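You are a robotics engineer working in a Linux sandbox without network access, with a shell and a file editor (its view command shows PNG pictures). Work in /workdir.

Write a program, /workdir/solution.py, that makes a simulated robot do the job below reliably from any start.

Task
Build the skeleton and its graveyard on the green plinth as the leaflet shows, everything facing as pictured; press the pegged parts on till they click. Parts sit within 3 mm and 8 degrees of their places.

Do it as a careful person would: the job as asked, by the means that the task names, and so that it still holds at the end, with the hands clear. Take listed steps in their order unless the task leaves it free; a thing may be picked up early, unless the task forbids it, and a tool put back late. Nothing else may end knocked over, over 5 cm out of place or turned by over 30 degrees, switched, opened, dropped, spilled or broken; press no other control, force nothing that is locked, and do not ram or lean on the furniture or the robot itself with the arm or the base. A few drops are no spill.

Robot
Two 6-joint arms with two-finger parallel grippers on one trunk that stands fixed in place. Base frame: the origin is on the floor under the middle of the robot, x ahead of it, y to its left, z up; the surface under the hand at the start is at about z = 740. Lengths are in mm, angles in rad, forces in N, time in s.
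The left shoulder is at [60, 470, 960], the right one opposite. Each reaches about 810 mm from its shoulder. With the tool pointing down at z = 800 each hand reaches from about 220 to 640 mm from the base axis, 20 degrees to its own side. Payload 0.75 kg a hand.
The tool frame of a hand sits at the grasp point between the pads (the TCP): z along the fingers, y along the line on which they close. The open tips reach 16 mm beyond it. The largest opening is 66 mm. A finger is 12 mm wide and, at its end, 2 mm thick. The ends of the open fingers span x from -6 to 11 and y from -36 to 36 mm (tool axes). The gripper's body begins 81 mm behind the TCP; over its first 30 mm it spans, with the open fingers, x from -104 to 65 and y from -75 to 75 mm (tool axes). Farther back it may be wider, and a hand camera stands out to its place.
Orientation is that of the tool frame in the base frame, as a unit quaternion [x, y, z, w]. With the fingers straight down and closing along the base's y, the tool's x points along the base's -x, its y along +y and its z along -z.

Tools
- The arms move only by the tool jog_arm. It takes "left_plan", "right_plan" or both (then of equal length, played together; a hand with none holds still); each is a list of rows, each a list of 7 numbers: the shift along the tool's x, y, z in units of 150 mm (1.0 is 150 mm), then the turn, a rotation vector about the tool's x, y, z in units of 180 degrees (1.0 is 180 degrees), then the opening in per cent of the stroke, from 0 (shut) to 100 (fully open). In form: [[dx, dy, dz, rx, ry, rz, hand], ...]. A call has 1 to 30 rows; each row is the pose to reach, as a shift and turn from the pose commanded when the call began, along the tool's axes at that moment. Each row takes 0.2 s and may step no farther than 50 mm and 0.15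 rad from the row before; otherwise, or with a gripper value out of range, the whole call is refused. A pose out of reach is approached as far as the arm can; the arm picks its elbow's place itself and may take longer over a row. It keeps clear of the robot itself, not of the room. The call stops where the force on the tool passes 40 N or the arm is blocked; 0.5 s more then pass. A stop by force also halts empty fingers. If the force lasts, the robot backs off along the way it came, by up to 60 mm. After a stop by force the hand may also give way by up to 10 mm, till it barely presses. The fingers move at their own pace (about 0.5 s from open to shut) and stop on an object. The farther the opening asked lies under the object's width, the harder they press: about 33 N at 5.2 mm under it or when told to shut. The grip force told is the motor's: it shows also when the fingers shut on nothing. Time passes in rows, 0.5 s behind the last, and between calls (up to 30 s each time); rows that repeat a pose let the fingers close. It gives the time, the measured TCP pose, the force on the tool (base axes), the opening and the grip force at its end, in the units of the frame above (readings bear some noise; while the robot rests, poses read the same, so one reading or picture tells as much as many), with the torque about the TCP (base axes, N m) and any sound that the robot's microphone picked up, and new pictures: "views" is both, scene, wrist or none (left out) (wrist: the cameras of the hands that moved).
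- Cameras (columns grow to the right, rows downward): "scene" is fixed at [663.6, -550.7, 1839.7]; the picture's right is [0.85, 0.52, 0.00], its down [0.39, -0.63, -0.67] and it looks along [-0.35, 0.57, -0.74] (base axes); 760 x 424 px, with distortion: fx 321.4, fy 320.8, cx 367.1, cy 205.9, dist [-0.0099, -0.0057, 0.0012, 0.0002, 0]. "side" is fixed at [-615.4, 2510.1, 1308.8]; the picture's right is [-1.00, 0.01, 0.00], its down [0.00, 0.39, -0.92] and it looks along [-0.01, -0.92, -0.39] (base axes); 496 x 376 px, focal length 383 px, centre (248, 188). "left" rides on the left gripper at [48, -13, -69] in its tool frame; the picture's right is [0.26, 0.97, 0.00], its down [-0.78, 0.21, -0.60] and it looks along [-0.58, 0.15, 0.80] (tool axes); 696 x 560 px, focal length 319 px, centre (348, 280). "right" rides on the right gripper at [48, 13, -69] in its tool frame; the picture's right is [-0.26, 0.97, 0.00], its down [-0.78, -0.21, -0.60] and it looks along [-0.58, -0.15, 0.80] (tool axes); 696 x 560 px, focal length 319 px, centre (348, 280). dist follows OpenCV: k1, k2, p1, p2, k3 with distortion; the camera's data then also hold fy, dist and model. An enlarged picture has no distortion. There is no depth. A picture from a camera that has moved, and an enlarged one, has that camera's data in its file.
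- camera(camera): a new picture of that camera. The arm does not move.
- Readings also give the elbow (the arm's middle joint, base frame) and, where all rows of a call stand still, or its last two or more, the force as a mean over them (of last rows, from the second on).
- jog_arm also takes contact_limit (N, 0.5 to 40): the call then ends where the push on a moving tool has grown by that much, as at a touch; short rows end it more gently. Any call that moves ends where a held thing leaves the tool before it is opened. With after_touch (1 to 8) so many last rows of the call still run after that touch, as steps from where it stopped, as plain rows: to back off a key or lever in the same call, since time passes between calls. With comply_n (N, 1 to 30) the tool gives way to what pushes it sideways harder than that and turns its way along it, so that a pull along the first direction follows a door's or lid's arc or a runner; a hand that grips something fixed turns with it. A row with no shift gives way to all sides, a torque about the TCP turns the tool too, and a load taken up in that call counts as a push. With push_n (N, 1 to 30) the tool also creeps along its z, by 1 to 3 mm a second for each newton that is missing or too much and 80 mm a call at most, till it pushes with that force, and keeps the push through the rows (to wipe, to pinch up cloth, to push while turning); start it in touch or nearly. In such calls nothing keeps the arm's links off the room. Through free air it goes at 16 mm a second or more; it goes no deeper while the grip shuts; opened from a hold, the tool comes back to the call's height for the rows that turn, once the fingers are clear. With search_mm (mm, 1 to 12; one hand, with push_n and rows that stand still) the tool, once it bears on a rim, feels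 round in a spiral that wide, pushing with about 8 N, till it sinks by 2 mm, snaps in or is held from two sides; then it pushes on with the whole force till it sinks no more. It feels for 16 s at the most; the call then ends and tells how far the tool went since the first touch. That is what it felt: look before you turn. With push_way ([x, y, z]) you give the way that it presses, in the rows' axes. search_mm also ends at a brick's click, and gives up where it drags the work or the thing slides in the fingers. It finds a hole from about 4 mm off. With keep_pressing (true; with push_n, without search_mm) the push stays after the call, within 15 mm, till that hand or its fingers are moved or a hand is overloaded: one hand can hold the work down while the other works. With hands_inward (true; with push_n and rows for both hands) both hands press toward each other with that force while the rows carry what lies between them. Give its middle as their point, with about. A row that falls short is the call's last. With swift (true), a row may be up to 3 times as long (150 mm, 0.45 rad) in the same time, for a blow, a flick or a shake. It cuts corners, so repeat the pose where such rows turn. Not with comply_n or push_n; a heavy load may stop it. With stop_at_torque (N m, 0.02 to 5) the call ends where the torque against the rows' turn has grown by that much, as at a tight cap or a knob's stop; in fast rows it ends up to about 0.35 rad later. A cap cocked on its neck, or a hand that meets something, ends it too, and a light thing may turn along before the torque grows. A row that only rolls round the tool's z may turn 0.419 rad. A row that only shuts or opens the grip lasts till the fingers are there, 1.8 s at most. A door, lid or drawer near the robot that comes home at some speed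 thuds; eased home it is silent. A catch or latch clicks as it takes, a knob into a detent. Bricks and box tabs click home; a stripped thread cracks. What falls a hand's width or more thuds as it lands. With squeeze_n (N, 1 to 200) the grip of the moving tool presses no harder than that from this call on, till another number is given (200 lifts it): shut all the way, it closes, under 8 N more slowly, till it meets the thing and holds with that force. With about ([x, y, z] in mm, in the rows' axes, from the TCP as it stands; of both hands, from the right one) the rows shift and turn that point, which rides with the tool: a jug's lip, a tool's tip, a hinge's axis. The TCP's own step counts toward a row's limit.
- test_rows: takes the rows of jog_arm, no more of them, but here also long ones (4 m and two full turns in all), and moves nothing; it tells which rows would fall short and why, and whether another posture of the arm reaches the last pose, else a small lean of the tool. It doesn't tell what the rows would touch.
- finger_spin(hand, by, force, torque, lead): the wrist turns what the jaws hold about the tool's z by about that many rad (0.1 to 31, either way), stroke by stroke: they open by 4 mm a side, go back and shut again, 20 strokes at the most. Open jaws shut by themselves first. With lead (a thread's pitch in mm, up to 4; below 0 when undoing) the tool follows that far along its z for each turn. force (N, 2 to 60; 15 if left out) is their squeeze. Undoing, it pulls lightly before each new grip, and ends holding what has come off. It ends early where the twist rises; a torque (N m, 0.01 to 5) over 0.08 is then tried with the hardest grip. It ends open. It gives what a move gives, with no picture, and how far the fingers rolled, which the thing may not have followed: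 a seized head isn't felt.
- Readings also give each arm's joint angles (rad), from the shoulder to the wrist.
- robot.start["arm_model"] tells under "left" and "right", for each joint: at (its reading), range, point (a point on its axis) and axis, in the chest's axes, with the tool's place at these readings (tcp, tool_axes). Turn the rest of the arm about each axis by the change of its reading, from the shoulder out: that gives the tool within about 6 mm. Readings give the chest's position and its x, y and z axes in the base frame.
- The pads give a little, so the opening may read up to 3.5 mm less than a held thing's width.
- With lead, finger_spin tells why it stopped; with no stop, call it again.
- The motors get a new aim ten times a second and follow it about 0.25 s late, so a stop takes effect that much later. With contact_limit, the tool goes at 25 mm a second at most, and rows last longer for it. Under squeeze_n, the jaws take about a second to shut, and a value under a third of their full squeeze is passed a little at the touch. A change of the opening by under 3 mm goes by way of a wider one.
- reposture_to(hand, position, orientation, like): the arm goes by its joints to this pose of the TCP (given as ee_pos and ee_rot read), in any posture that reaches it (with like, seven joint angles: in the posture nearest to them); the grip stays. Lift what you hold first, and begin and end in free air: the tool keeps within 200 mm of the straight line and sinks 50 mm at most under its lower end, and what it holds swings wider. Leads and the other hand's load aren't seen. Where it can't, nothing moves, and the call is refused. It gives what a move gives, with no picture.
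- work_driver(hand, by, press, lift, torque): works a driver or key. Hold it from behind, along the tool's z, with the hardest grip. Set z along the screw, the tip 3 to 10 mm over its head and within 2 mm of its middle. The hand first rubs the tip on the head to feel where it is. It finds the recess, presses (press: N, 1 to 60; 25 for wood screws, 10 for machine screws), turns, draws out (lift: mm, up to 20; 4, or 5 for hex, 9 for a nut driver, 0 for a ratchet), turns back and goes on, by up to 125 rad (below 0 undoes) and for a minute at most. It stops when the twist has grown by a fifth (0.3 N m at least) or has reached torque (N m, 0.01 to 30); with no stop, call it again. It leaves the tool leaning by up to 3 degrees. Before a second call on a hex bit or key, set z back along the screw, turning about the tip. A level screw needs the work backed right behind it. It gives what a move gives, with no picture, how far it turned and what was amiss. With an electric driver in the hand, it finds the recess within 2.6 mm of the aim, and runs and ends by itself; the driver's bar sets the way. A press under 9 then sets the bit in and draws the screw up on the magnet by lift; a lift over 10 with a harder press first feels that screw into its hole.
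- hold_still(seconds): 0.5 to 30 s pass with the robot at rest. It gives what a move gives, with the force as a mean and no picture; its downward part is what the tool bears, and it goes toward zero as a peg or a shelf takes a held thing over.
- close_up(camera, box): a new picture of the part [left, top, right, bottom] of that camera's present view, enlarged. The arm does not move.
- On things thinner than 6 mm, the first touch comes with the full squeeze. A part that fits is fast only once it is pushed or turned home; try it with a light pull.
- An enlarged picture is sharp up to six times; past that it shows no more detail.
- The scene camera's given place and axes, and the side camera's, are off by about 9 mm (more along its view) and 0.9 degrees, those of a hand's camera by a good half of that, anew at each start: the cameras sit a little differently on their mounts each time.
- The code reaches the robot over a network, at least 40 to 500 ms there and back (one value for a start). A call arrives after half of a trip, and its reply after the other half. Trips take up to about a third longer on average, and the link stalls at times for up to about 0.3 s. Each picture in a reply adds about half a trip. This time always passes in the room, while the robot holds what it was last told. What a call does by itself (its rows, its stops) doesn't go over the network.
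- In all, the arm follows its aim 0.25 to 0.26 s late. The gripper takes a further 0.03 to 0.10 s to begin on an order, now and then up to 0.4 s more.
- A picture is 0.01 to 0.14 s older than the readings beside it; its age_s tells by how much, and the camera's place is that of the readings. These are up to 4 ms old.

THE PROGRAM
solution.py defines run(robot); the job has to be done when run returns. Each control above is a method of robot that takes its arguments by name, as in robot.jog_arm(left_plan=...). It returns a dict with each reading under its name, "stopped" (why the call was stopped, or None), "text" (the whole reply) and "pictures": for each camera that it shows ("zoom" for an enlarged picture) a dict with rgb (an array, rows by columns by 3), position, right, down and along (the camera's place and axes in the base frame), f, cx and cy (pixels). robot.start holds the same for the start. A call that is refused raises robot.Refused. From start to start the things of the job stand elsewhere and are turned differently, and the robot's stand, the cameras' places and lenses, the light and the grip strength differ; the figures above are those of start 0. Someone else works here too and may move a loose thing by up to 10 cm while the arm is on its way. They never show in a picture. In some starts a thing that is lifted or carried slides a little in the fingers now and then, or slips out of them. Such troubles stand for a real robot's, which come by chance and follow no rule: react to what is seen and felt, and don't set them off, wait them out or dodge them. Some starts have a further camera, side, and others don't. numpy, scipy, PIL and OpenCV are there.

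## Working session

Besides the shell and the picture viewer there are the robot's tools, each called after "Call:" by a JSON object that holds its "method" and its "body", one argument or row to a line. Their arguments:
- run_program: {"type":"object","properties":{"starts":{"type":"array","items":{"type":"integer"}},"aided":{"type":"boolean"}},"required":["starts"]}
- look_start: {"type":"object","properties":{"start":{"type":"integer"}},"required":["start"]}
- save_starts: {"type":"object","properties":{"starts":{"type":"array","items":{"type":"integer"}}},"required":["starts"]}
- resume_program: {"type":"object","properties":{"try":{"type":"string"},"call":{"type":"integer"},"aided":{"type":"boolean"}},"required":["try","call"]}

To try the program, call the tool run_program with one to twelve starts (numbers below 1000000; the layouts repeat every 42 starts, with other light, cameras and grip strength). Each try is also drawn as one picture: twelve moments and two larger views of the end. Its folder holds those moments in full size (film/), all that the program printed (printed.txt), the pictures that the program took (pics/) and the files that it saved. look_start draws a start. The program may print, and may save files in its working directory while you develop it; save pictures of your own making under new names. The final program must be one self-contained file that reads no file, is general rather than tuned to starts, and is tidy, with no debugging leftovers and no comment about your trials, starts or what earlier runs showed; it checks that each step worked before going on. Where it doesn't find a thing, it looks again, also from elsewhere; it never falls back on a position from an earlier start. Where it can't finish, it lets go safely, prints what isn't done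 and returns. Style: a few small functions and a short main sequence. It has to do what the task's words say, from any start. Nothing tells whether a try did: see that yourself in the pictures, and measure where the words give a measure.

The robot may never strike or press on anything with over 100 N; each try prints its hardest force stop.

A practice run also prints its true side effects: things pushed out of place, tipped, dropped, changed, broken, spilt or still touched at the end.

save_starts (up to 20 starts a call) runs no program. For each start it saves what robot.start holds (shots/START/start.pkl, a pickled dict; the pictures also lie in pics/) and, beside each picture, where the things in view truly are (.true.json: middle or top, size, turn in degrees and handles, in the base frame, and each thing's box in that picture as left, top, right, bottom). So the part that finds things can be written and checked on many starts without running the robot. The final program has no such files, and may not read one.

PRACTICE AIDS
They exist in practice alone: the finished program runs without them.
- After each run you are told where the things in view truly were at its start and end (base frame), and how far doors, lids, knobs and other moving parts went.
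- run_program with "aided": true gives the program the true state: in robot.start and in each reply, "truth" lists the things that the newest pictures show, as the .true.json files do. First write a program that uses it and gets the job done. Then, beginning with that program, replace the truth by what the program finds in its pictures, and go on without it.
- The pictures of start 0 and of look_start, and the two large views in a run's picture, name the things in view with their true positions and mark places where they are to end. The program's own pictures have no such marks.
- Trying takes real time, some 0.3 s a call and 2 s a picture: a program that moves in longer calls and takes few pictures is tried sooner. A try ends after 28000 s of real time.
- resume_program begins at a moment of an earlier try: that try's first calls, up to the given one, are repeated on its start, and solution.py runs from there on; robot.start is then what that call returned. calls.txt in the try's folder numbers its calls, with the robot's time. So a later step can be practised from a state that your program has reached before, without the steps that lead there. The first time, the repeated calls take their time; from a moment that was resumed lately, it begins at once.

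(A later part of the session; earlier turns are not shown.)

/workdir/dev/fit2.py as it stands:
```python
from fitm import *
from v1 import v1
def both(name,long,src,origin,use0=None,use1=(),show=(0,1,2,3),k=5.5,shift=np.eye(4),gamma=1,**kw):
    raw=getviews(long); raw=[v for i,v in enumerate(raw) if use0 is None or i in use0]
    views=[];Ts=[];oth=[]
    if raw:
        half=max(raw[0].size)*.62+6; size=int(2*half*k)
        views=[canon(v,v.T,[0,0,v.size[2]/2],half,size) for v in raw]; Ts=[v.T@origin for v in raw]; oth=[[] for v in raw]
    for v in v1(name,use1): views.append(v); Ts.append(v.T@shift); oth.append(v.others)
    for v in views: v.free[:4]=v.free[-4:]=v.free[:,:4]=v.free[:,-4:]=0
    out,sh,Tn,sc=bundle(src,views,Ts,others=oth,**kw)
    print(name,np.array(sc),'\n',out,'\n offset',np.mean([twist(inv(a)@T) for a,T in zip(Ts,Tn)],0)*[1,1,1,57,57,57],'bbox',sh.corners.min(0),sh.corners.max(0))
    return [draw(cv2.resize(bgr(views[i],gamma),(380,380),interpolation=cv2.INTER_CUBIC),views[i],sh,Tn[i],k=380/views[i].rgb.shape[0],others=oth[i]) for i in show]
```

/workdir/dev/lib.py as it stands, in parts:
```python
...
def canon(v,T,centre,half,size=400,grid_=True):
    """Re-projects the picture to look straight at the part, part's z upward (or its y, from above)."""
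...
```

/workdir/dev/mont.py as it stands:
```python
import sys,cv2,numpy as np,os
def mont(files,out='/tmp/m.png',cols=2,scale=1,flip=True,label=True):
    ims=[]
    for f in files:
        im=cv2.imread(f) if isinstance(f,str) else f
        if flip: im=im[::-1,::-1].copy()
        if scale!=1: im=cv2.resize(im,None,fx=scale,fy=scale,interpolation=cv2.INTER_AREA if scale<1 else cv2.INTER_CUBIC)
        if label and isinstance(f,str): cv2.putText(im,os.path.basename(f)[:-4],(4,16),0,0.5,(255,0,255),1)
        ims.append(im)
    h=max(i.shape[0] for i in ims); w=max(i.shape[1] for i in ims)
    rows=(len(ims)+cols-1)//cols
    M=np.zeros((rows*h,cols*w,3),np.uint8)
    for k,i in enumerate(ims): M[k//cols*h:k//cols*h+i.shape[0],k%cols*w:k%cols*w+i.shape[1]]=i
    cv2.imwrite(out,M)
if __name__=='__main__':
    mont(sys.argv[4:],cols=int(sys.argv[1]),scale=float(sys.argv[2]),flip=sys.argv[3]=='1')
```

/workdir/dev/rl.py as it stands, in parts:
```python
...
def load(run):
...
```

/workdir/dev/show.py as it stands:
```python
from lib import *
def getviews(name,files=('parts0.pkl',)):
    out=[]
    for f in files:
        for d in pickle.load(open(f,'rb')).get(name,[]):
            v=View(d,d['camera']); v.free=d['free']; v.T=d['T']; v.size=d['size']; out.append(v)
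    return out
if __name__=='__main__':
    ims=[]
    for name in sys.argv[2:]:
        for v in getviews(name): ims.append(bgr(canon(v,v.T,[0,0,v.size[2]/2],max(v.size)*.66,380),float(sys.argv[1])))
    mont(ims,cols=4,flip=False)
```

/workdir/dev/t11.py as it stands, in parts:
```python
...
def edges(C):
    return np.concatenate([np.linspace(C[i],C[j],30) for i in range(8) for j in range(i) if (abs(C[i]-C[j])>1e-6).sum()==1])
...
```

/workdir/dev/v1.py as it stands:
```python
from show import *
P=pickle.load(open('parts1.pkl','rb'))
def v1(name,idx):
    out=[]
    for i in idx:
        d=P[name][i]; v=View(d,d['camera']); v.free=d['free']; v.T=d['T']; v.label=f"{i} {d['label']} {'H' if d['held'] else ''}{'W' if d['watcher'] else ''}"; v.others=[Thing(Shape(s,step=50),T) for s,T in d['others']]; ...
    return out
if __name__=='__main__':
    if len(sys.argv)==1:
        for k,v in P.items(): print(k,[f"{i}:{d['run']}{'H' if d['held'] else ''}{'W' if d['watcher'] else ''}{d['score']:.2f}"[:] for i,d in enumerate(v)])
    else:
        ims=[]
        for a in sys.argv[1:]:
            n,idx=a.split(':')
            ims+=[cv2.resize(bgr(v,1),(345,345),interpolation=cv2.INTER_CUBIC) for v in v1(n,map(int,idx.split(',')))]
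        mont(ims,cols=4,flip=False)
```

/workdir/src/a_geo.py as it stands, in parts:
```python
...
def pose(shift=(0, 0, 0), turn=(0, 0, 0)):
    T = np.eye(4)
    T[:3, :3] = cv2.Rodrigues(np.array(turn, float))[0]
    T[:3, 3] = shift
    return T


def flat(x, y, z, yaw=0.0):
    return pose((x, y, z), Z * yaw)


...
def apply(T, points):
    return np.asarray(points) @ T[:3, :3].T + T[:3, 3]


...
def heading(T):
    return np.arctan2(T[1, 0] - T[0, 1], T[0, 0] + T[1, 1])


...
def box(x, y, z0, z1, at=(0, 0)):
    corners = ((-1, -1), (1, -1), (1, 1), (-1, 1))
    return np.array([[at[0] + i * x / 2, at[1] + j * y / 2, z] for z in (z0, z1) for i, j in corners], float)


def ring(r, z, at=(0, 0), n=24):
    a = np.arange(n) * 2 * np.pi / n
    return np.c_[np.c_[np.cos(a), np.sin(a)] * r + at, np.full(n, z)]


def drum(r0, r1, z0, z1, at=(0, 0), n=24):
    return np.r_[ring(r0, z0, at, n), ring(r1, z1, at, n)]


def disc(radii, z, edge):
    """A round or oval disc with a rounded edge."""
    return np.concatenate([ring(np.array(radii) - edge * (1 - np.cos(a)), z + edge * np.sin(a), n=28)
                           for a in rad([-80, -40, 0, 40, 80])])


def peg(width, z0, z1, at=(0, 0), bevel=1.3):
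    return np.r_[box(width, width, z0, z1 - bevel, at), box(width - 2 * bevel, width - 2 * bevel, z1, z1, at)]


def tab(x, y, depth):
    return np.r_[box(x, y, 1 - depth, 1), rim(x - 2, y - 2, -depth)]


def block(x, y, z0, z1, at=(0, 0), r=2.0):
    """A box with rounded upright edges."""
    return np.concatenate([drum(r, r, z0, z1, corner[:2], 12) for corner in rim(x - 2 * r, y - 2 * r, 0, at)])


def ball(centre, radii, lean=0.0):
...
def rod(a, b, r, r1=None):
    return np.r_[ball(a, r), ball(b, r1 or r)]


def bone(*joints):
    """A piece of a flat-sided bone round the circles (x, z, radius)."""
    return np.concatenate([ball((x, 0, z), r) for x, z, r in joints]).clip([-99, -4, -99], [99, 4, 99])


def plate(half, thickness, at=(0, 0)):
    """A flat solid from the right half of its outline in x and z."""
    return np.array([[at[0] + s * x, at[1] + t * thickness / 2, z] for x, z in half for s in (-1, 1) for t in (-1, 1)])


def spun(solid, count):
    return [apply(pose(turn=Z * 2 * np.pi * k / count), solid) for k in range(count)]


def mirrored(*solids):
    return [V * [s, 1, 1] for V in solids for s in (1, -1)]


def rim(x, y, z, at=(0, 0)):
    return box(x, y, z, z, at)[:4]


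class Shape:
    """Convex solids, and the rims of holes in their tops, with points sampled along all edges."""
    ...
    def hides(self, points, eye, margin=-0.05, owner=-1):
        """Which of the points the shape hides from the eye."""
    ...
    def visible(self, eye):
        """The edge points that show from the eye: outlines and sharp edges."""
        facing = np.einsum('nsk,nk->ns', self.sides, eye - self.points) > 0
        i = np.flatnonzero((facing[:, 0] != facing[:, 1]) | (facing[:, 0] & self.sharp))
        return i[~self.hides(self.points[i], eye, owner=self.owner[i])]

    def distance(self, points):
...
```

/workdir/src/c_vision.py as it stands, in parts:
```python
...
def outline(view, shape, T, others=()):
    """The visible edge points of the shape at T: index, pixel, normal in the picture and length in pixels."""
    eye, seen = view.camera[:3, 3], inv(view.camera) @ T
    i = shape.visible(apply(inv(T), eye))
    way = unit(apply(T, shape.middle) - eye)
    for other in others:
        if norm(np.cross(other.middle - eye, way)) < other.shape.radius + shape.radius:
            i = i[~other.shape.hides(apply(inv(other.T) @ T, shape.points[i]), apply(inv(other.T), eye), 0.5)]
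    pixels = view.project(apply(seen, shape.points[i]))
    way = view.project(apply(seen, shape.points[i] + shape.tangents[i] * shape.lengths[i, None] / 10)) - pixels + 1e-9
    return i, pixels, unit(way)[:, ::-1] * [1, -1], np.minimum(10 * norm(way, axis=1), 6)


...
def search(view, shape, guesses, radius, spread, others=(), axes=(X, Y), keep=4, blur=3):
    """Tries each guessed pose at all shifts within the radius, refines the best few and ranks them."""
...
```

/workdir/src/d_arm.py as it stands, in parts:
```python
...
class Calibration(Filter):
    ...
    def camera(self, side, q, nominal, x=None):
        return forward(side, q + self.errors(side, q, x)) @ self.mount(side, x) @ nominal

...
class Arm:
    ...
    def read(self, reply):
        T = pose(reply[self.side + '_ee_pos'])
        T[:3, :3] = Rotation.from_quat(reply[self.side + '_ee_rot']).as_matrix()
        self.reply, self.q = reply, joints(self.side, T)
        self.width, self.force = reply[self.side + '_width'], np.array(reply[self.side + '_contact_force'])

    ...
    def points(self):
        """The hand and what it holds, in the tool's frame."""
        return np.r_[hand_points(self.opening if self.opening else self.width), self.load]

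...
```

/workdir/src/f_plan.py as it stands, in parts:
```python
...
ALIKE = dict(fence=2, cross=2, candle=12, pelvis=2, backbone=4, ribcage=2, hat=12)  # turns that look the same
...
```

View /tmp/m.png

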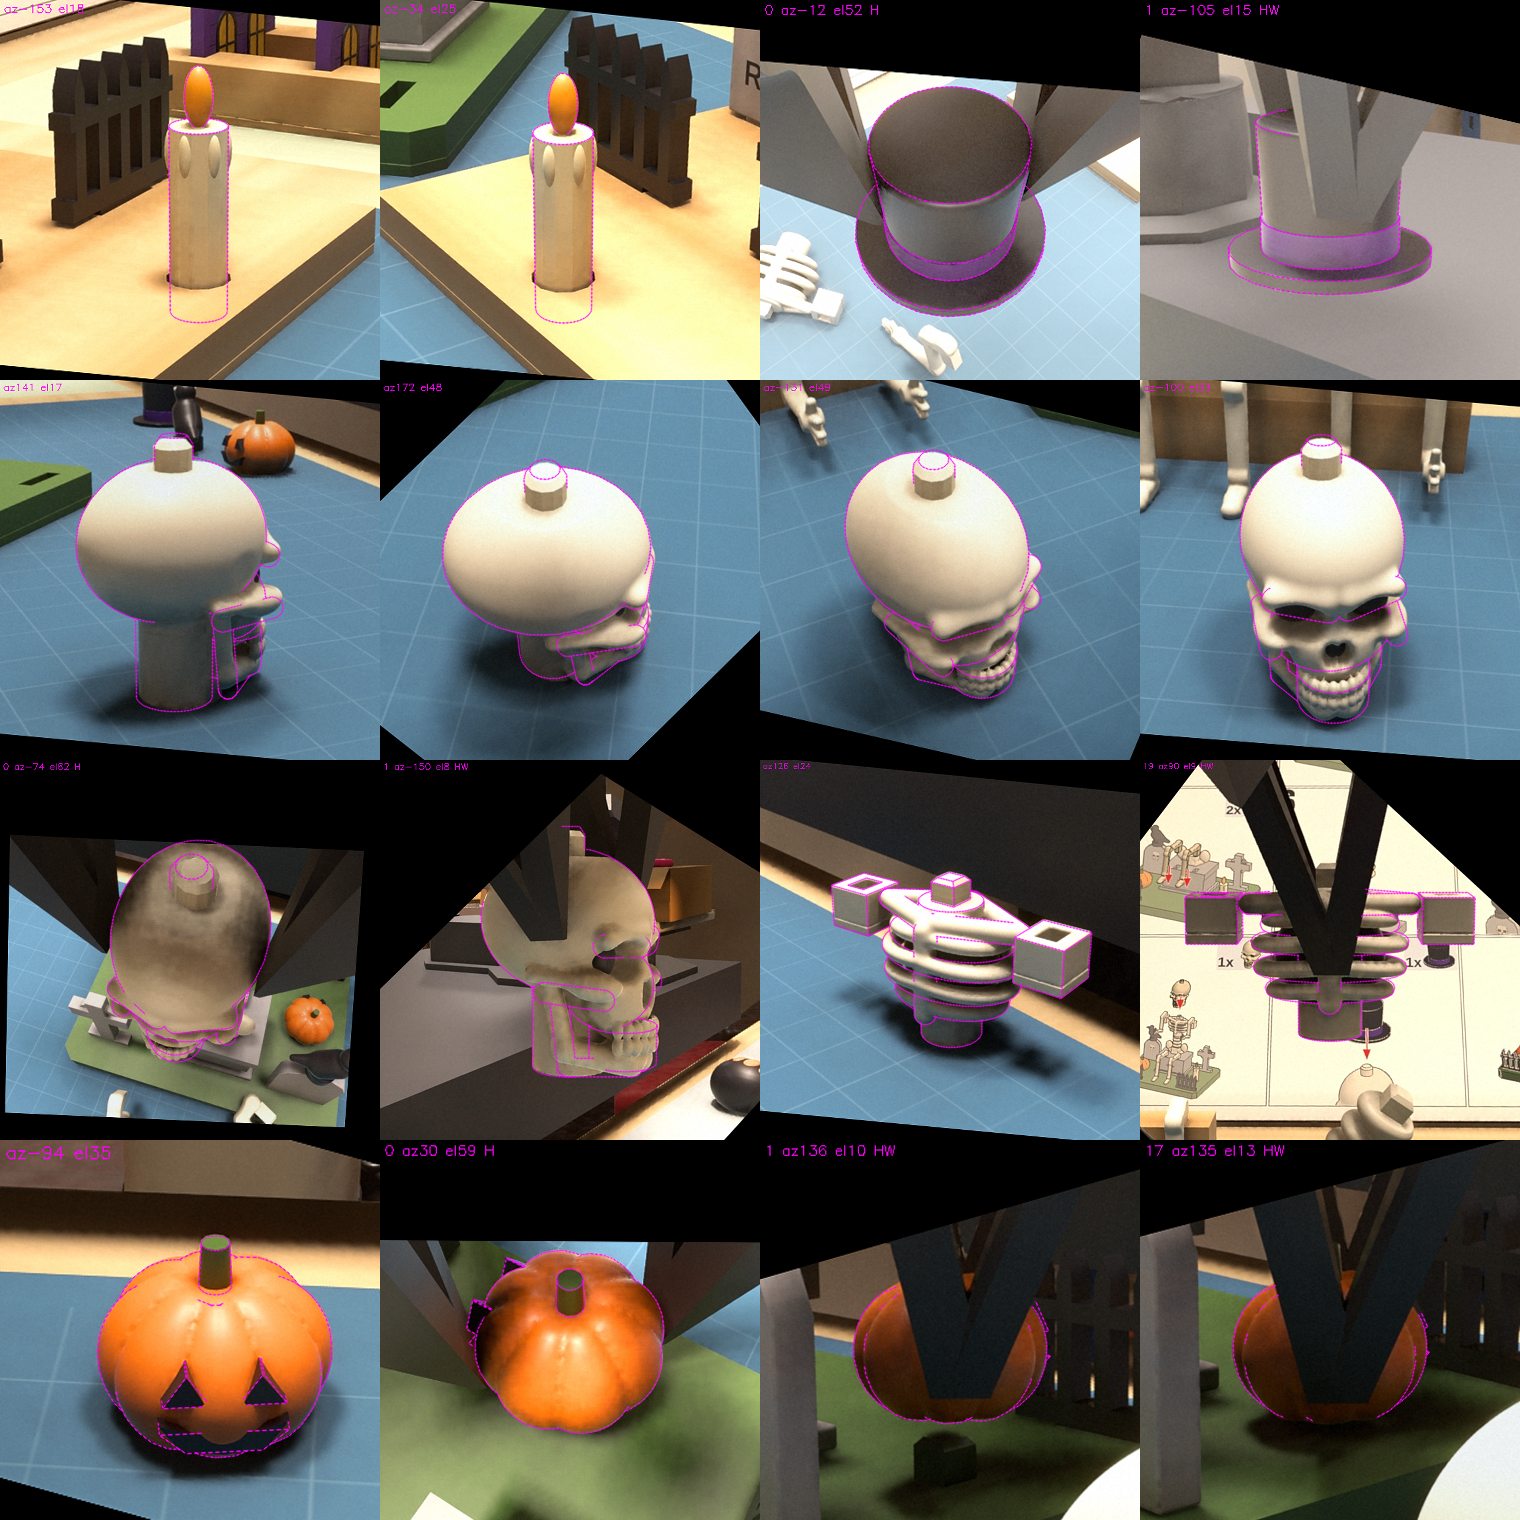

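```bash
cd /workdir/dev; cat > f6.py <<'E'
from fit2 import *
ims=[]
ims+=both('skull','grinning skull',"""[drum(9.5,9.5,0,25),ball((0,~0.3,~40.8),(~19.7,~24.5,~19.7)).clip(None,[99,99,~f=59.5]),np.r_[drum(~p=4.6,~p,59,~63.8,n=12),ring(~3.2,~65.5,n=12)],
*mirrored(rod((13.6,-18.3,~36.7),(2.2,-22.4,~35.6),2.8),rod((15.0,-18.9,~23.4),(15.8,-2.1,~23.9),2.6),rod((12.7,-5.1,20),(12.4,-7,4.1),2.4),rod((12.4,-7,4.1),(2.7,-21.5,3.7),2.4)),
drum(9,9,~3.9,~14.0,(0,-17.1)),ball((0,-13.0,23.9),(14.8,11.0,11.1))]""",flat(0,2,0),use1=(0,1,2),show=(3,5,8,9),psig=1.5)
ims+=both('plinth','none',"[np.r_[box(190,~114,~b=0,13),box(~174,130,~b,13)],box(~71,~49,13,~16.5,(0,~y=19)),box(~68.1,~46.1,16,~t=53.5,(0,~y)),peg(~10,~t,~61.5,(0,~26),bevel=~1.5),peg(~8,13,~20,(~-66,~-6))],[*mirrored(rim(~24.2,~6.3,13,(~66,~42)),rim(~24.1,~6.2,13,(~66,~-52)),rim(~6.2,~10.2,~t,(~15,~5))),ring(~6.4,13,(~66,~-6))]",flat(0,0,0),use1=(0,1,8,9,19,20,27,28,35,36,39,40,41,42,60,61,62,63,64,65,66,67,68,69,70,71),show=(0,1,18,19),step=2.5)
mont(ims,cols=4,flip=False)
E
rm -f /tmp/m.png; python - <<'E'
import pickle
P=pickle.load(open('/workdir/dev/parts1.pkl','rb'))
print([(i,d['run'],d['watcher'],round(d['score'],2)) for i,d in enumerate(P['plinth'])][50:])
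E
time python f6.py
```

```text
[(50, '21', True, np.float64(0.38)), (51, '21', True, np.float64(0.45)), (52, '28', False, np.float64(0.83)), (53, '28', True, np.float64(0.66)), (54, '28', False, np.float64(0.81)), (55, '28', True, np.float64(0.63)), (56, '28', False, np.float64(0.79)), (57, '28', True, np.float64(0.58)), (58, '28', False, np.float64(0.8)), (59, '28', True, np.float64(0.56)), (60, '28', False, np.float64(0.48)), (61, '28', True, np.float64(0.44)), (62, '28', False, np.float64(0.48)), (63, '28', True, np.float64(0.58)), (64, '28', False, np.float64(0.44)), (65, '28', True, np.float64(0.58)), (66, '28', False, np.float64(0.46)), (67, '28', True, np.float64(0.57)), (68, '28', False, np.float64(0.41)), (69, '28', True, np.float64(0.54)), (70, '28', False, np.float64(0.5)), (71, '28', True, np.float64(0.53)), (72, '28', False, np.float64(0.46)), (73, '28', True, np.float64(0.49)), (74, '28', False, np.float64(0.38)), (75, '28', True, np.float64(0.46))]
skull [0.77 0.71 0.6  0.49 0.55 0.52 0.49 0.52 0.47 0.42 0.45] 
 [drum(9.5,9.5,0,25),ball((0,~0.3,~40.6),(~19.8,~24.5,~19.7)).clip(None,[99,99,~f=59.4]),np.r_[drum(~p=4.6,~p,59,~63.6,n=12),ring(~3.3,~64.8,n=12)],
*mirrored(rod((13.6,-18.3,~36.9),(2.2,-22.4,~35.3),2.8),rod((15.0,-18.9,~23.5),(15.8,-2.1,~23.7),2.6),rod((12.7,-5.1,20),(12.4,-7,4.1),2.4),rod((12.4,-7,4.1),(2.7,-21.5,3.7),2.4)),
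drum(9,9,~3.9,~13.6,(0,-17.1)),ball((0,-13.0,23.9),(14.8,11.0,11.1))] 
 offset [ 0.03  1.85  0.14 -0.44 -0.   -0.21] bbox [-19.81 -26.1    0.  ] [19.8  24.99 64.85]
plinth [0.9  0.9  0.9  0.88 0.93 0.78 0.93 0.69 0.94 0.67 0.94 0.67 0.6  0.43 0.56 0.58 0.56 0.63 0.5  0.64 0.55 0.61 0.63 0.59 0.62 0.58] 
 [np.r_[box(190,~113.6,~b=-0.4,13),box(~173.9,130,~b,13)],box(~71.4,~49.1,13,~17.2,(0,~y=19.0)),box(~68.2,~46.1,16,~t=53.3,(0,~y)),peg(~9.9,~t,~61.2,(0,~26.2),bevel=~1.4),peg(~8.1,13,~20.7,(~-66.0,~-6.0))],[*mirrored(rim(~24.5,~6.2,13,(~65.8,~42.1)),rim(~24.1,~6.2,13,(~66.1,~-52.1)),rim(~6.3,~10.3,~t,(~15.0,~5.0))),ring(~6.5,13,(~65.9,~-6.0))] 
 offset [ 0.16 -0.06 -0.37 -0.   -0.1  -0.03] bbox [-95.   -65.    -0.38] [95.   65.   61.18]
real	0m8.111s
user	0m9.905s
sys	0m1.446s
```

View /tmp/m.png

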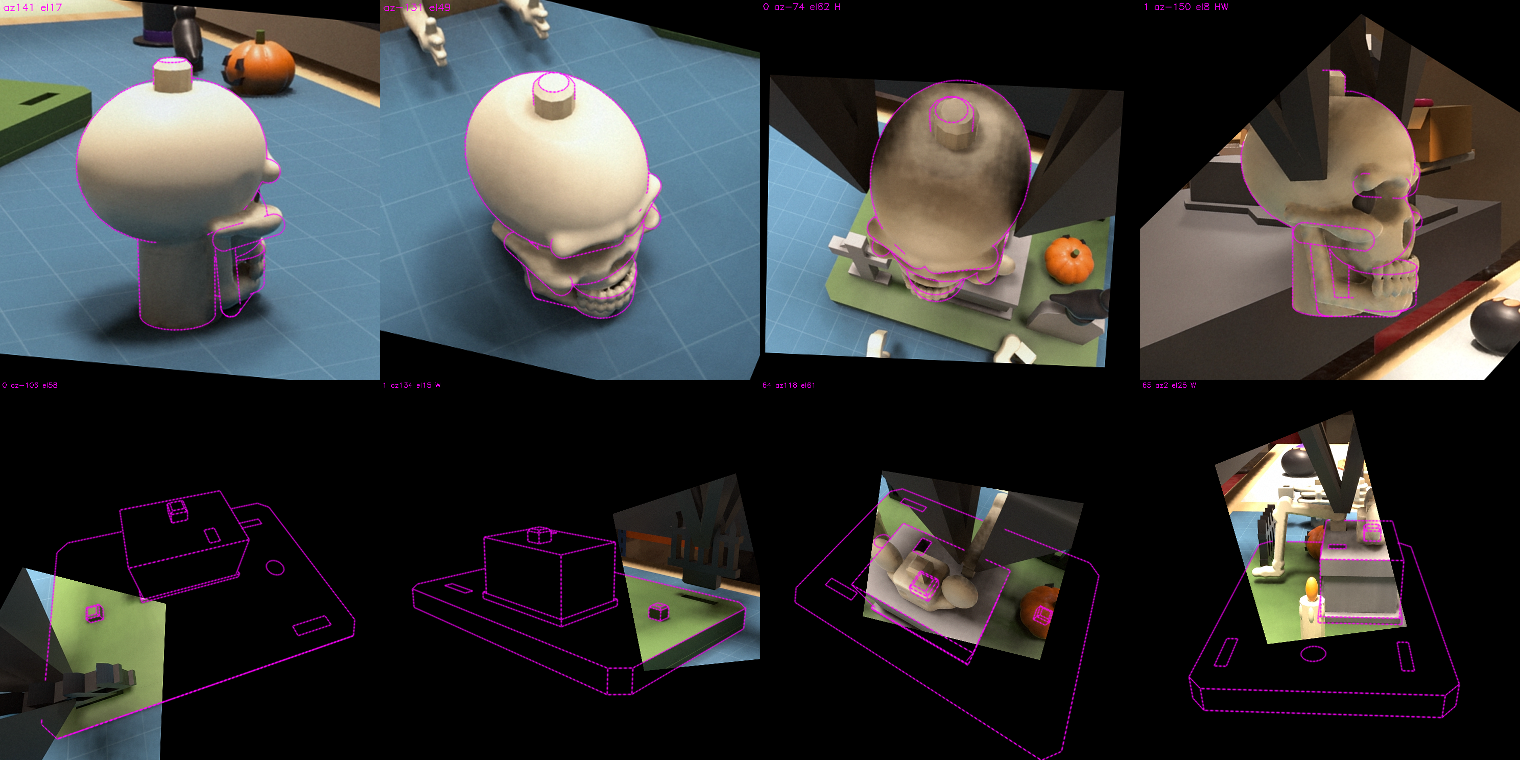

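```bash
cd /workdir/dev; cat > f7.py <<'E'
from fit2 import *
ims=[]
ims+=both('plinth','none',"[np.r_[box(190,~113.6,~b=0,13),box(~174,130,~b,13)],box(~71.4,~49.1,13,~17.2,(0,19)),box(~67,~45,16,~l=42,(0,19)),box(~68.2,~46.1,~l,~t=53.3,(0,19)),peg(~9.9,~t,~61.2,(0,26),bevel=1.4),peg(~8.1,13,~20.7,(-66,-6))],[*mirrored(rim(24.2,6.2,13,(66,42)),rim(24.2,6.2,13,(66,-52)),rim(6.2,10.2,~t,(15,5))),ring(6.5,13,(66,-6))]",flat(0,0,0),use1=(0,1,8,9,19,20,27,28,35,36,39,40,52,53,54,55,56,57,58,59,61,63,65,67,69,71),show=(13,15,21,23),step=2.5,psig=2)
mont(ims,cols=4,flip=False)
E
rm -f /tmp/m.png; python f7.py; python - <<'E'
import cv2
from mont import mont
mont([cv2.resize(cv2.imread(f'/workdir/shots/{s}/pics/000_{c}.png'),None,fx=.55,fy=.55,interpolation=cv2.INTER_AREA) for s in (1,3,7,12,19,23,31,38) for c in ('left','right')],cols=4,out='/tmp/m1.png')
E
```

```text
plinth [0.9  0.93 0.9  0.92 0.91 0.77 0.94 0.7  0.95 0.69 0.94 0.67 0.82 0.67 0.84 0.66 0.82 0.61 0.83 0.61 0.61 0.67 0.66 0.64 0.62 0.6 ] 
 [np.r_[box(190,~113.6,~b=-0.5,13),box(~174.0,130,~b,13)],box(~71.5,~48.8,13,~17.3,(0,19)),box(~65.7,~44.9,16,~l=43.1,(0,19)),box(~68.2,~46.1,~l,~t=53.2,(0,19)),peg(~10.1,~t,~61.1,(0,26),bevel=1.4),peg(~8.1,13,~20.8,(-66,-6))],[*mirrored(rim(24.2,6.2,13,(66,42)),rim(24.2,6.2,13,(66,-52)),rim(6.2,10.2,~t,(15,5))),ring(6.5,13,(66,-6))] 
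 offset [ 0.02 -0.11 -0.23  0.05 -0.03 -0.04] bbox [-95.   -65.    -0.55] [95.   65.   61.14]
```

View /tmp/m1.png

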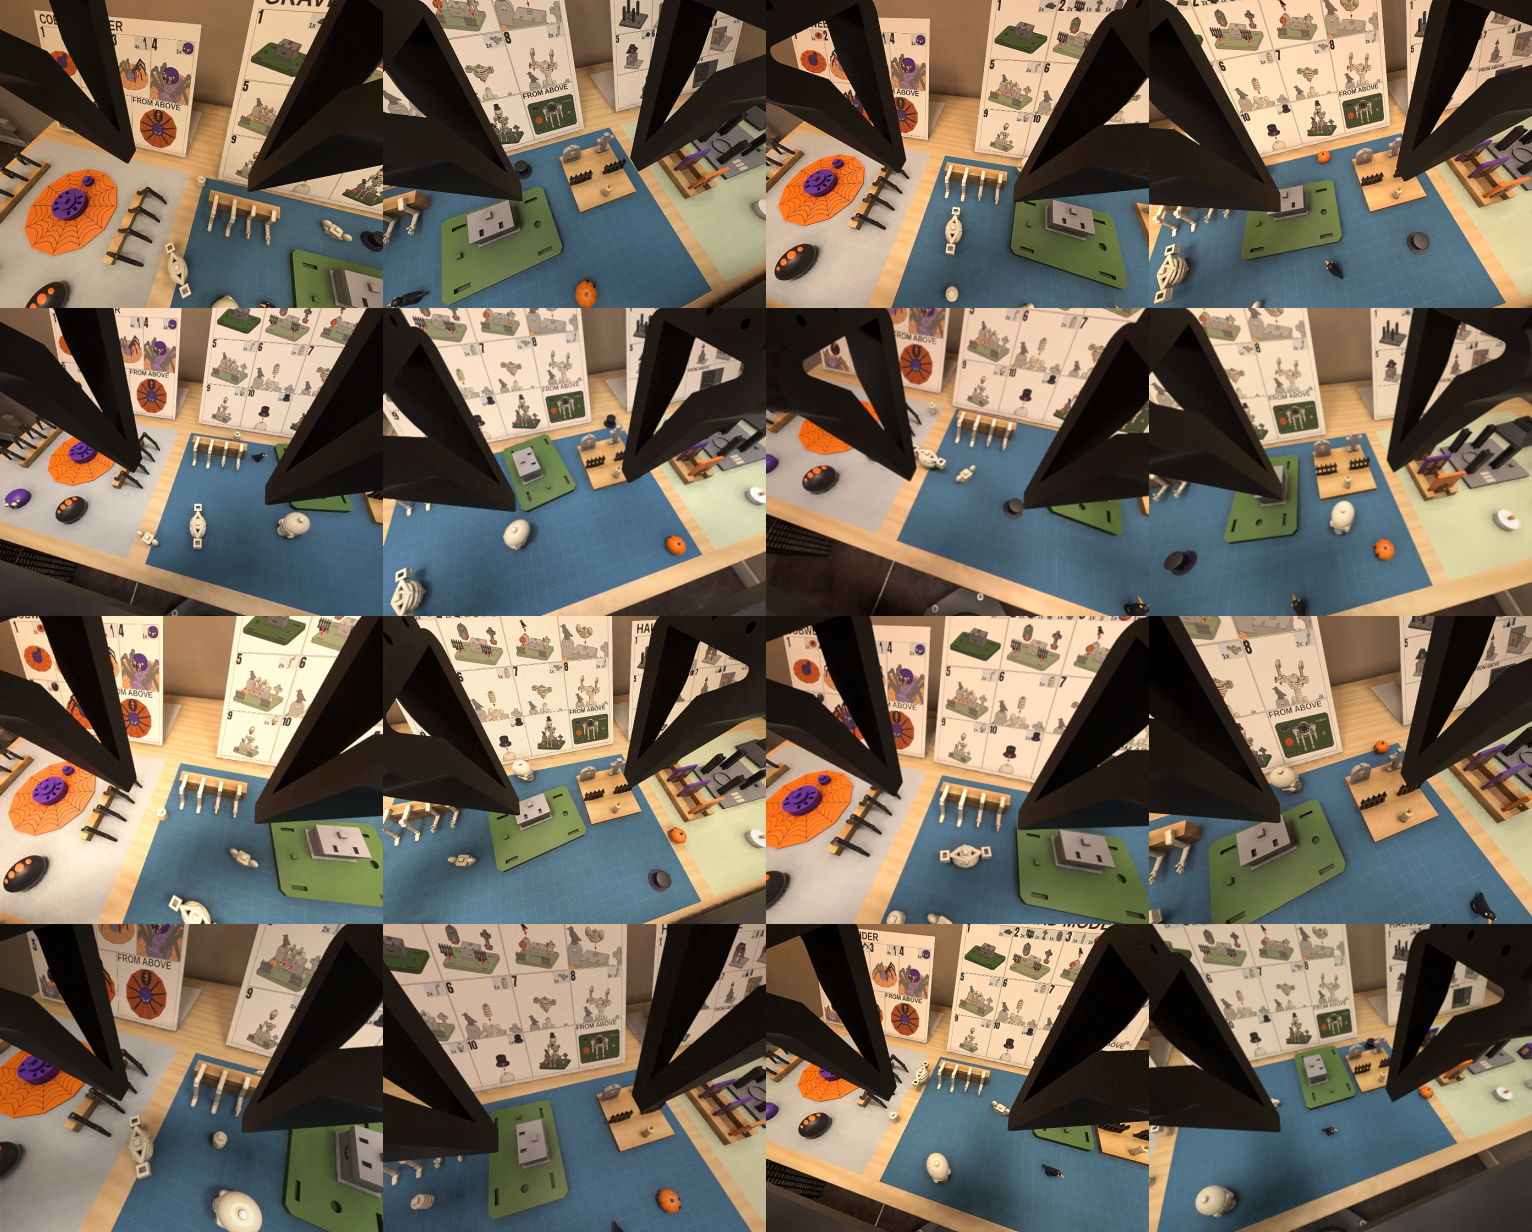

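```bash
cd /workdir; cat > src/b_models.py <<'E'


# ---------------------------------------------------------------- the kit

TOMB = 53.3
TAB = tab(23.4, 5.4, 9)
SHAPES = dict(
    plinth=Shape([np.r_[box(190, 114, 0, 13), box(174, 130, 0, 13)], box(71.4, 49, 13, 17.2, (0, 19)), box(65.7, 44.9, 16, 43, (0, 19)),
                  box(68.1, 46.1, 43, TOMB, (0, 19)), peg(10, TOMB, 61.2, (0, 26)), peg(8, 13, 20.7, (-66, -6))],
                 [*mirrored(rim(24.2, 6.2, 13, (66, 42)), rim(24.2, 6.2, 13, (66, -52)), rim(6.2, 10.2, TOMB, (15, 5))),
                  ring(6.4, 13, (66, -6))], step=2.5),
    tray=Shape([box(130, 126, 0, 12)], step=3),
    rack=Shape([box(25, 145, 0, 40)], step=3),
    gravestone=Shape([plate([(19, 0), (19, 38.4), (16.1, 45.8), (7.7, 52)], 8), peg(5.3, 52, 58), TAB]),
    cross=Shape([box(30, 8, 0, 6.4), box(10.7, 8, 6.4, 63), box(38, 8, 38.8, 49.3),
                 apply(pose((0, 0, 44), X * np.pi / 2), drum(12, 12, -2.5, 2.5)), TAB]),
    fence=Shape([box(48, 6, 0, 5), box(48, 6, 22, 26), TAB,
                 *[plate([(2, 5), (2, 31), (0.2, 36)], 6, (x, 0)) for x in range(-20, 21, 10)]]),
    candle=Shape([drum(6, 6, -9, 32.2), ball((0, 0, 38.4), (2.9, 2.9, 6.4))]),
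    hat=Shape([drum(18.8, 18.8, 0, 2.3), drum(12.2, 13.4, 2.3, 26), drum(12.8, 12.8, 2.3, 8.2)]),
    leg=Shape([bone((0, 5.4, 5.5)), bone((2, 5.5, 4.4), (34, 9, 3.8)), bone((34.4, 9.4, 5.3)), bone((37.6, 4.5, 4.9)),
               bone((36.3, 4, 3.8), (40.4, -30, 3.3)), bone((40.5, -30.1, 4.3)), bone((41, -35.7, 4.4), (55.5, -36.8, 3.6)),
               tab(9.8, 5.7, 9.3)]),
    arm=Shape([bone((0, 5.9, 5.4)), bone((2, 5.8, 4.4), (11.9, 4.3, 4.3)), bone((13, 3.9, 5)), bone((12.9, 3, 3.8), (16.6, -30, 3.2)),
               bone((16.3, -30, 4.4)), bone((16, -29.9, 3.6), (42, -21.4, 2.8)), bone((42.6, -21.1, 4.3)), tab(7.9, 5.7, 10.6),
               *[bone((43.5, -20.5, 1.5), (x, z, 1.5)) for x, z in ((46, -11.4), (52.8, -14.3), (54.7, -18.7), (53.8, -23.1))]]),
    backbone=Shape([*[ball((0, 0, 3.6 + k * 7.6), (9.8, 9.8, 4.1)).clip([-99, -99, 0], [99, 99, 29.5]) for k in range(4)],
                    peg(8.1, 29, 36), drum(6.9, 6.9, 1, 28)]),
    pelvis=Shape([block(20, 18.3, 0, 17, r=3), peg(8, 17, 24),
                  *mirrored(ball((18.4, 0, 16.4), (7.8, 4.9, 10.8)), np.r_[ball((17.1, 0, 8.6), 3.6), ball((7.9, 0, 5.1), (4, 7.8, 4.8))])]),
    ribcage=Shape([drum(9.5, 9.5, 0, 44), peg(8.1, 44, 51), *mirrored(box(14.9, 14.9, 28.3, 41.7, (34, 0))),
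                   *[rod((0, s * 11, 40.1), (u * 23.8, 0, 39.2), 3.1) for s in (1, -1) for u in (1, -1)],
                   *spun(rod((0, 12.8, 12.2), (0, 12, 38.3), 3.2), 2), disc((19.4, 14), 13.9, 2), disc((22.8, 16.3), 20.4, 2),
                   disc((23.4, 16.5), 28, 2), disc((20.6, 14.6), 33.1, 2)], mirrored(rim(6.7, 8.6, 41.7, (34, 0)))),
    skull=Shape([drum(9.5, 9.5, 0, 25), ball((0, 0.3, 40.7), (19.7, 24.5, 19.7)).clip(None, 59.4),
                 np.r_[drum(4.6, 4.6, 59, 63.8, n=12), ring(3.3, 65.1, n=12)], drum(9, 9, 3.9, 13.8, (0, -17.1)),
                 ball((0, -13, 23.9), (14.8, 11, 11.1)),
                 *mirrored(rod((13.6, -18.3, 36.8), (2.2, -22.4, 35.4), 2.8), rod((15, -18.9, 23.5), (15.8, -2.1, 23.8), 2.6),
                           rod((12.7, -5.1, 20), (12.4, -7, 4.1), 2.4), rod((12.4, -7, 4.1), (2.7, -21.5, 3.7), 2.4))]),
    raven=Shape([drum(8, 8, 0, 6.8), ball((-1.1, 0, 16.6), (13.3, 7.7, 6.9), 45), ball((-6.9, 0, 28.9), 5.5),
                 rod((-11.9, 0, 28.8), (-18.9, 0, 28.3), 2, 0.4), rod((6.2, 0, 12.2), (15.6, 0, 9.1), 4.2, 2.1)]),
    pumpkin=Shape([*spun(ball((7.3, 0, 11), (9.5, 9.4, 11.1)), 8), drum(2.3, 2, 22, 29),
                   *mirrored(plate([(3.2, 13.2), (0.1, 18.2)], 8, (5.4, -12.2))), plate([(9, 8.8), (5.4, 5.4)], 8, (0, -12.3))]))
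PLINTH = SHAPES['plinth']
TRAY, RACK = SHAPES['tray'], SHAPES['rack']  # DEV
E
python - <<'E'
p='/workdir/src/a_geo.py'; s=open(p).read()
s=s.replace('''        """The edge points that show from the eye: outlines and sharp edges."""
        facing = np.einsum('nsk,nk->ns', self.sides, eye - self.points) > 0
        i = np.flatnonzero((facing[:, 0] != facing[:, 1]) | (facing[:, 0] & self.sharp))
        return i[~self.hides(self.points[i], eye, owner=self.owner[i])]
''','''        """The edge points that show from the eye, and how clearly: soft outlines before the shape itself are faint."""
        facing = np.einsum('nsk,nk->ns', self.sides, eye - self.points) > 0
        i = np.flatnonzero((facing[:, 0] != facing[:, 1]) | (facing[:, 0] & self.sharp))
        i = i[~self.hides(self.points[i], eye, owner=self.owner[i])]
        faint = ~self.sharp[i] & self.hides(self.points[i], 2 * self.points[i] - eye, owner=self.owner[i])
        return i, np.where(faint, 0.3, 1)
''')
s=s.replace("def peg(width, z0, z1, at=(0, 0), bevel=1.3)","def peg(width, z0, z1, at=(0, 0), bevel=1.4)")
open(p,'w').write(s)
p='/workdir/src/c_vision.py'; s=open(p).read()
s=s.replace('''    i = shape.visible(apply(inv(T), eye))
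''','''    i, weight = shape.visible(apply(inv(T), eye))
''')
s=s.replace('''            i = i[~other.shape.hides(apply(inv(other.T) @ T, shape.points[i]), apply(inv(other.T), eye), 0.5)]
''','''            shown = ~other.shape.hides(apply(inv(other.T) @ T, shape.points[i]), apply(inv(other.T), eye), 0.5)
            i, weight = i[shown], weight[shown]
''')
s=s.replace("np.minimum(10 * norm(way, axis=1), 6)","weight * np.minimum(10 * norm(way, axis=1), 6)")
open(p,'w').write(s)
E
cd dev; cat > t21.py <<'E'
from v1 import *
import time
long=dict(backbone='backbone',skull='grinning skull',ribcage='ribcage',pelvis='pelvis',pumpkin='grinning pumpkin',raven='raven')
for n,l in long.items():
    for v in getviews(l)[:8]:
        w=canon(v,v.T,[0,0,v.size[2]/2],60,520); w.free[:4]=0
        row=[]
        t=time.time()
        for m in list(long)+['hat']:
            if m!=n and not sys.argv[1:]: continue
            c=ALIKE.get(m,1)
            F=search(w,SHAPES[m],[flat(*v.T[:3,3],a) for a in np.arange(0,2*np.pi/c,rad(12))],16,(4,4,2,.015,.015,.15),keep=6,blur=5)
            k=norm(w.camera[:3,3]-v.T[:3,3])/w.f
            err=lambda f:(np.degrees(heading(inv(v.T)@f.T))+180/c)%(360/c)-180/c
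            if m==n: row.insert(0,' '.join(f'{f.score:.2f}/{f.length*k:.0f}@{err(f):.0f}' for f in F[:5])+' |')
            else: row.append(f'{m[:3]} {F[0].score:.2f}/{F[0].length*k:.0f}')
        print(n[:4],w.label,*row,'%.1fs'%(time.time()-t))
E
python t21.py 1
```

```text
back az-74 el88 0.66/106@-0 0.66/108@-1 0.58/98@-15 0.56/95@14 0.54/92@-34 | sku 0.16/36 rib 0.18/75 pel 0.25/66 pum 0.26/43 rav 0.29/31 hat 0.21/55 2.3s
back az154 el33 0.66/110@-0 0.62/105@-2 0.49/81@30 0.48/77@14 0.46/77@45 | sku 0.26/48 rib 0.18/80 pel 0.31/66 pum 0.32/59 rav 0.45/56 hat 0.20/58 2.3s
back az-147 el48 0.70/126@-1 0.69/125@-1 0.64/116@3 0.52/95@-15 0.47/83@-44 | sku 0.31/42 rib 0.23/75 pel 0.31/74 pum 0.31/64 rav 0.42/48 hat 0.22/63 2.3s
back az-115 el25 0.59/93@-1 0.59/95@-3 0.49/77@12 0.47/76@-17 0.45/72@27 | sku 0.27/81 rib 0.22/88 pel 0.32/59 pum 0.29/57 rav 0.40/48 hat 0.23/61 2.4s
back az-56 el50 0.65/114@-1 0.65/114@0 0.58/102@6 0.51/90@-17 0.43/77@-32 | sku 0.28/52 rib 0.25/61 pel 0.28/66 pum 0.31/57 rav 0.37/41 hat 0.21/61 2.3s
back az4 el35 0.55/89@-2 0.55/89@0 0.46/75@14 0.45/73@-19 0.41/65@-43 | sku 0.31/61 rib 0.25/79 pel 0.32/64 pum 0.28/44 rav 0.40/49 hat 0.22/60 2.1s
back az61 el49 0.68/120@-1 0.68/121@-2 0.49/87@14 0.47/83@-15 0.46/81@27 | sku 0.31/61 rib 0.19/58 pel 0.29/73 pum 0.25/45 rav 0.39/45 hat 0.20/61 2.0s
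back az120 el50 0.63/114@-1 0.63/113@-0 0.52/93@12 0.49/88@-32 0.47/85@-18 | sku 0.23/51 rib 0.16/65 pel 0.31/79 pum 0.32/60 rav 0.42/47 hat 0.20/59 2.1s
skul az-136 el88 0.80/219@-1 0.80/217@-1 0.75/203@-0 0.69/182@179 0.67/178@178 | bac 0.22/39 rib 0.20/126 pel 0.18/46 pum 0.22/37 rav 0.29/34 hat 0.18/49 1.9s
skul az80 el48 0.69/165@-2 0.68/163@-1 0.54/132@2 0.45/147@-178 0.45/149@176 | bac 0.23/45 rib 0.17/94 pel 0.24/71 pum 0.27/57 rav 0.35/45 hat 0.24/76 2.0s
skul az111 el33 0.58/153@-1 0.56/148@-3 0.53/138@2 0.37/95@22 0.34/110@-169 | bac 0.26/46 rib 0.18/100 pel 0.23/57 pum 0.30/45 rav 0.29/39 hat 0.28/86 1.8s
skul az141 el17 0.50/141@-5 0.50/142@-4 0.45/126@-14 0.37/107@-37 0.35/107@-54 | bac 0.26/43 rib 0.20/90 pel 0.30/54 pum 0.32/56 rav 0.32/39 hat 0.27/72 2.0s
skul az172 el48 0.64/188@-3 0.63/186@-1 0.51/153@179 0.48/142@173 0.45/126@6 | bac 0.29/57 rib 0.21/144 pel 0.27/80 pum 0.34/68 rav 0.30/38 hat 0.27/82 1.9s
skul az-131 el49 0.59/189@0 0.57/181@-1 0.48/135@179 0.45/139@6 0.37/96@161 | bac 0.26/50 rib 0.20/111 pel 0.30/92 pum 0.35/70 rav 0.43/52 hat 0.30/90 1.9s
skul az-100 el33 0.58/182@-1 0.49/121@179 0.44/111@172 0.40/123@-5 0.38/94@160 | bac 0.32/58 rib 0.22/114 pel 0.32/86 pum 0.34/68 rav 0.42/56 hat 0.31/93 1.9s
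skul az-39 el48 0.61/188@-2 0.61/187@-2 0.49/139@-180 0.41/115@-173 0.39/123@11 | bac 0.29/54 rib 0.23/141 pel 0.28/84 pum 0.33/69 rav 0.37/44 hat 0.29/90 2.0s
ribc az174 el88 0.39/222@-4 0.37/211@4 0.30/170@18 0.29/168@-19 0.26/144@29 | bac 0.39/58 sku 0.36/96 pel 0.34/85 pum 0.36/60 rav 0.40/43 hat 0.39/85 2.0s
ribc az97 el35 0.67/404@-1 0.67/403@-1 0.31/182@-18 0.30/183@14 0.26/144@-31 | bac 0.32/48 sku 0.29/83 pel 0.30/77 pum 0.38/60 rav 0.35/47 hat 0.33/97 2.2s
ribc az126 el24 0.64/341@-1 0.64/341@-1 0.33/166@-19 0.30/139@-56 0.30/166@18 | bac 0.31/53 sku 0.26/83 pel 0.33/73 pum 0.37/59 rav 0.35/46 hat 0.31/87 2.0s
ribc az159 el51 0.43/247@-5 0.39/230@4 0.28/181@89 0.26/129@-20 0.25/144@-31 | bac 0.29/54 sku 0.28/83 pel 0.28/74 pum 0.34/61 rav 0.37/50 hat 0.32/95 2.0s
ribc az-176 el68 0.40/227@4 0.40/248@-5 0.29/184@90 0.28/174@18 0.27/169@-19 | bac 0.35/65 sku 0.29/75 pel 0.32/84 pum 0.39/80 rav 0.40/53 hat 0.37/110 2.0s
ribc az-56 el69 0.43/269@-6 0.41/256@4 0.29/189@16 0.27/175@-20 0.25/159@29 | bac 0.41/77 sku 0.31/78 pel 0.33/95 pum 0.33/69 rav 0.38/50 hat 0.36/107 2.1s
ribc az33 el72 0.51/325@1 0.47/300@-3 0.28/177@17 0.26/167@78 0.25/148@29 | bac 0.37/68 sku 0.30/78 pel 0.29/79 pum 0.38/75 rav 0.39/42 hat 0.36/109 2.1s
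ribc az67 el48 0.68/434@-1 0.29/181@-8 0.26/164@17 0.25/158@-19 0.24/146@-54 | bac 0.30/51 sku 0.32/83 pel 0.31/83 pum 0.36/59 rav 0.34/50 hat 0.29/91 2.0s
pelv az-38 el88 0.68/174@-1 0.50/130@-3 0.26/66@-21 0.25/66@85 0.25/62@13 | bac 0.37/60 sku 0.23/51 rib 0.16/72 pum 0.23/37 rav 0.29/29 hat 0.18/48 1.9s
pelv az-153 el50 0.72/189@-1 0.72/188@-1 0.29/81@88 0.27/65@23 0.26/75@-86 | bac 0.28/53 sku 0.19/58 rib 0.14/80 pum 0.24/50 rav 0.33/41 hat 0.21/63 2.0s
pelv az-88 el24 0.56/148@-1 0.56/149@-1 0.56/149@-0 0.35/66@-72 0.33/62@-81 | bac 0.35/54 sku 0.28/75 rib 0.28/113 pum 0.39/50 rav 0.36/44 hat 0.29/77 2.2s
pelv az-30 el49 0.72/182@-1 0.71/178@-1 0.31/84@88 0.30/78@10 0.30/75@-21 | bac 0.31/56 sku 0.25/46 rib 0.19/91 pum 0.28/51 rav 0.34/43 hat 0.22/63 2.1s
pelv az0 el35 0.72/145@-1 0.72/143@-1 0.34/71@7 0.27/71@89 0.26/54@-20 | bac 0.37/60 sku 0.23/49 rib 0.18/71 pum 0.28/39 rav 0.35/45 hat 0.21/60 2.0s
pelv az30 el24 0.67/128@-0 0.66/124@-0 0.32/60@9 0.30/67@86 0.29/63@-18 | bac 0.22/34 sku 0.22/64 rib 0.21/89 pum 0.26/35 rav 0.33/42 hat 0.22/57 2.2s
pelv az60 el34 0.70/171@-0 0.70/170@-0 0.38/81@87 0.36/80@-88 0.33/74@9 | bac 0.23/41 sku 0.25/59 rib 0.18/89 pum 0.30/61 rav 0.28/35 hat 0.23/62 2.1s
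pelv az90 el48 0.66/169@-1 0.65/175@-1 0.65/175@-1 0.34/83@87 0.34/85@-83 | bac 0.36/65 sku 0.30/43 rib 0.19/84 pum 0.26/48 rav 0.31/34 hat 0.22/66 2.1s
pump az-143 el89 0.82/139@-1 0.74/125@1 0.73/124@44 0.72/121@-46 0.71/120@90 | bac 0.31/51 sku 0.23/51 rib 0.21/84 pel 0.27/64 rav 0.34/38 hat 0.27/59 2.0s
pump az-94 el35 0.68/94@179 0.67/140@-1 0.65/91@134 0.64/89@-179 0.49/68@165 | bac 0.30/49 sku 0.29/64 rib 0.25/72 pel 0.29/64 rav 0.34/44 hat 0.28/77 2.1s
pump az-65 el51 0.73/147@-1 0.68/103@-136 0.67/101@179 0.66/101@-90 0.59/119@45 | bac 0.31/53 sku 0.25/58 rib 0.20/101 pel 0.25/73 rav 0.36/42 hat 0.27/81 2.2s
pump az-5 el49 0.79/127@-1 0.70/107@-91 0.70/107@-92 0.70/109@-46 0.67/126@1 | bac 0.32/59 sku 0.24/66 rib 0.25/83 pel 0.27/78 rav 0.35/40 hat 0.28/85 2.1s
pump az144 el69 0.84/135@-1 0.84/135@-0 0.76/119@44 0.72/120@-45 0.70/120@-46 | bac 0.32/59 sku 0.25/50 rib 0.21/77 pel 0.26/76 rav 0.34/41 hat 0.26/77 2.1s
pump az175 el25 0.63/95@-1 0.62/80@89 0.61/84@43 0.58/77@86 0.54/76@132 | bac 0.32/55 sku 0.26/75 rib 0.20/78 pel 0.30/58 rav 0.33/41 hat 0.29/78 2.1s
pump az-156 el50 0.74/139@-1 0.73/137@0 0.70/108@44 0.67/103@135 0.58/109@-136 | bac 0.31/57 sku 0.28/60 rib 0.21/85 pel 0.27/68 rav 0.37/43 hat 0.29/86 1.9s
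pump az-125 el24 0.61/81@134 0.61/82@133 0.60/84@177 0.53/70@171 0.51/69@122 | bac 0.35/57 sku 0.28/68 rib 0.27/131 pel 0.37/77 rav 0.35/43 hat 0.31/83 1.9s
rave az-109 el89 0.69/71@-0 0.69/71@0 0.46/47@174 0.42/43@-178 0.36/36@19 | bac 0.28/39 sku 0.25/56 rib 0.18/66 pel 0.25/61 pum 0.25/42 hat 0.18/39 1.8s
rave az-50 el50 0.68/93@0 0.68/93@0 0.45/49@125 0.39/57@14 0.38/50@-13 | bac 0.27/48 sku 0.24/56 rib 0.17/72 pel 0.24/64 pum 0.27/42 hat 0.25/74 1.8s
rave az9 el35 0.70/85@1 0.68/85@-0 0.52/65@8 0.42/52@-11 0.31/37@-151 | bac 0.27/44 sku 0.27/46 rib 0.23/96 pel 0.28/59 pum 0.27/35 hat 0.22/61 1.9s
rave az40 el50 0.69/93@0 0.69/93@-0 0.43/60@-13 0.42/47@-139 0.40/47@-128 | bac 0.27/47 sku 0.24/47 rib 0.19/101 pel 0.24/63 pum 0.24/37 hat 0.19/57 2.1s
rave az-171 el25 0.71/83@-0 0.70/82@2 0.58/73@-150 0.57/69@-13 0.53/65@-161 | bac 0.30/46 sku 0.21/67 rib 0.21/98 pel 0.34/63 pum 0.29/38 hat 0.22/61 2.1s
rave az-140 el50 0.71/93@-0 0.71/92@-0 0.47/53@31 0.46/51@44 0.44/54@15 | bac 0.29/52 sku 0.27/46 rib 0.22/70 pel 0.27/71 pum 0.25/51 hat 0.22/58 1.9s
rave az-111 el24 0.65/95@-0 0.64/94@0 0.48/68@16 0.45/67@-15 0.44/65@-28 | bac 0.31/49 sku 0.25/51 rib 0.25/138 pel 0.27/47 pum 0.32/56 hat 0.24/63 1.9s
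rave az-81 el35 0.66/99@0 0.66/98@1 0.47/69@13 0.44/63@29 0.44/63@-25 | bac 0.28/44 sku 0.23/43 rib 0.19/89 pel 0.28/58 pum 0.29/41 hat 0.23/63 1.8s
```

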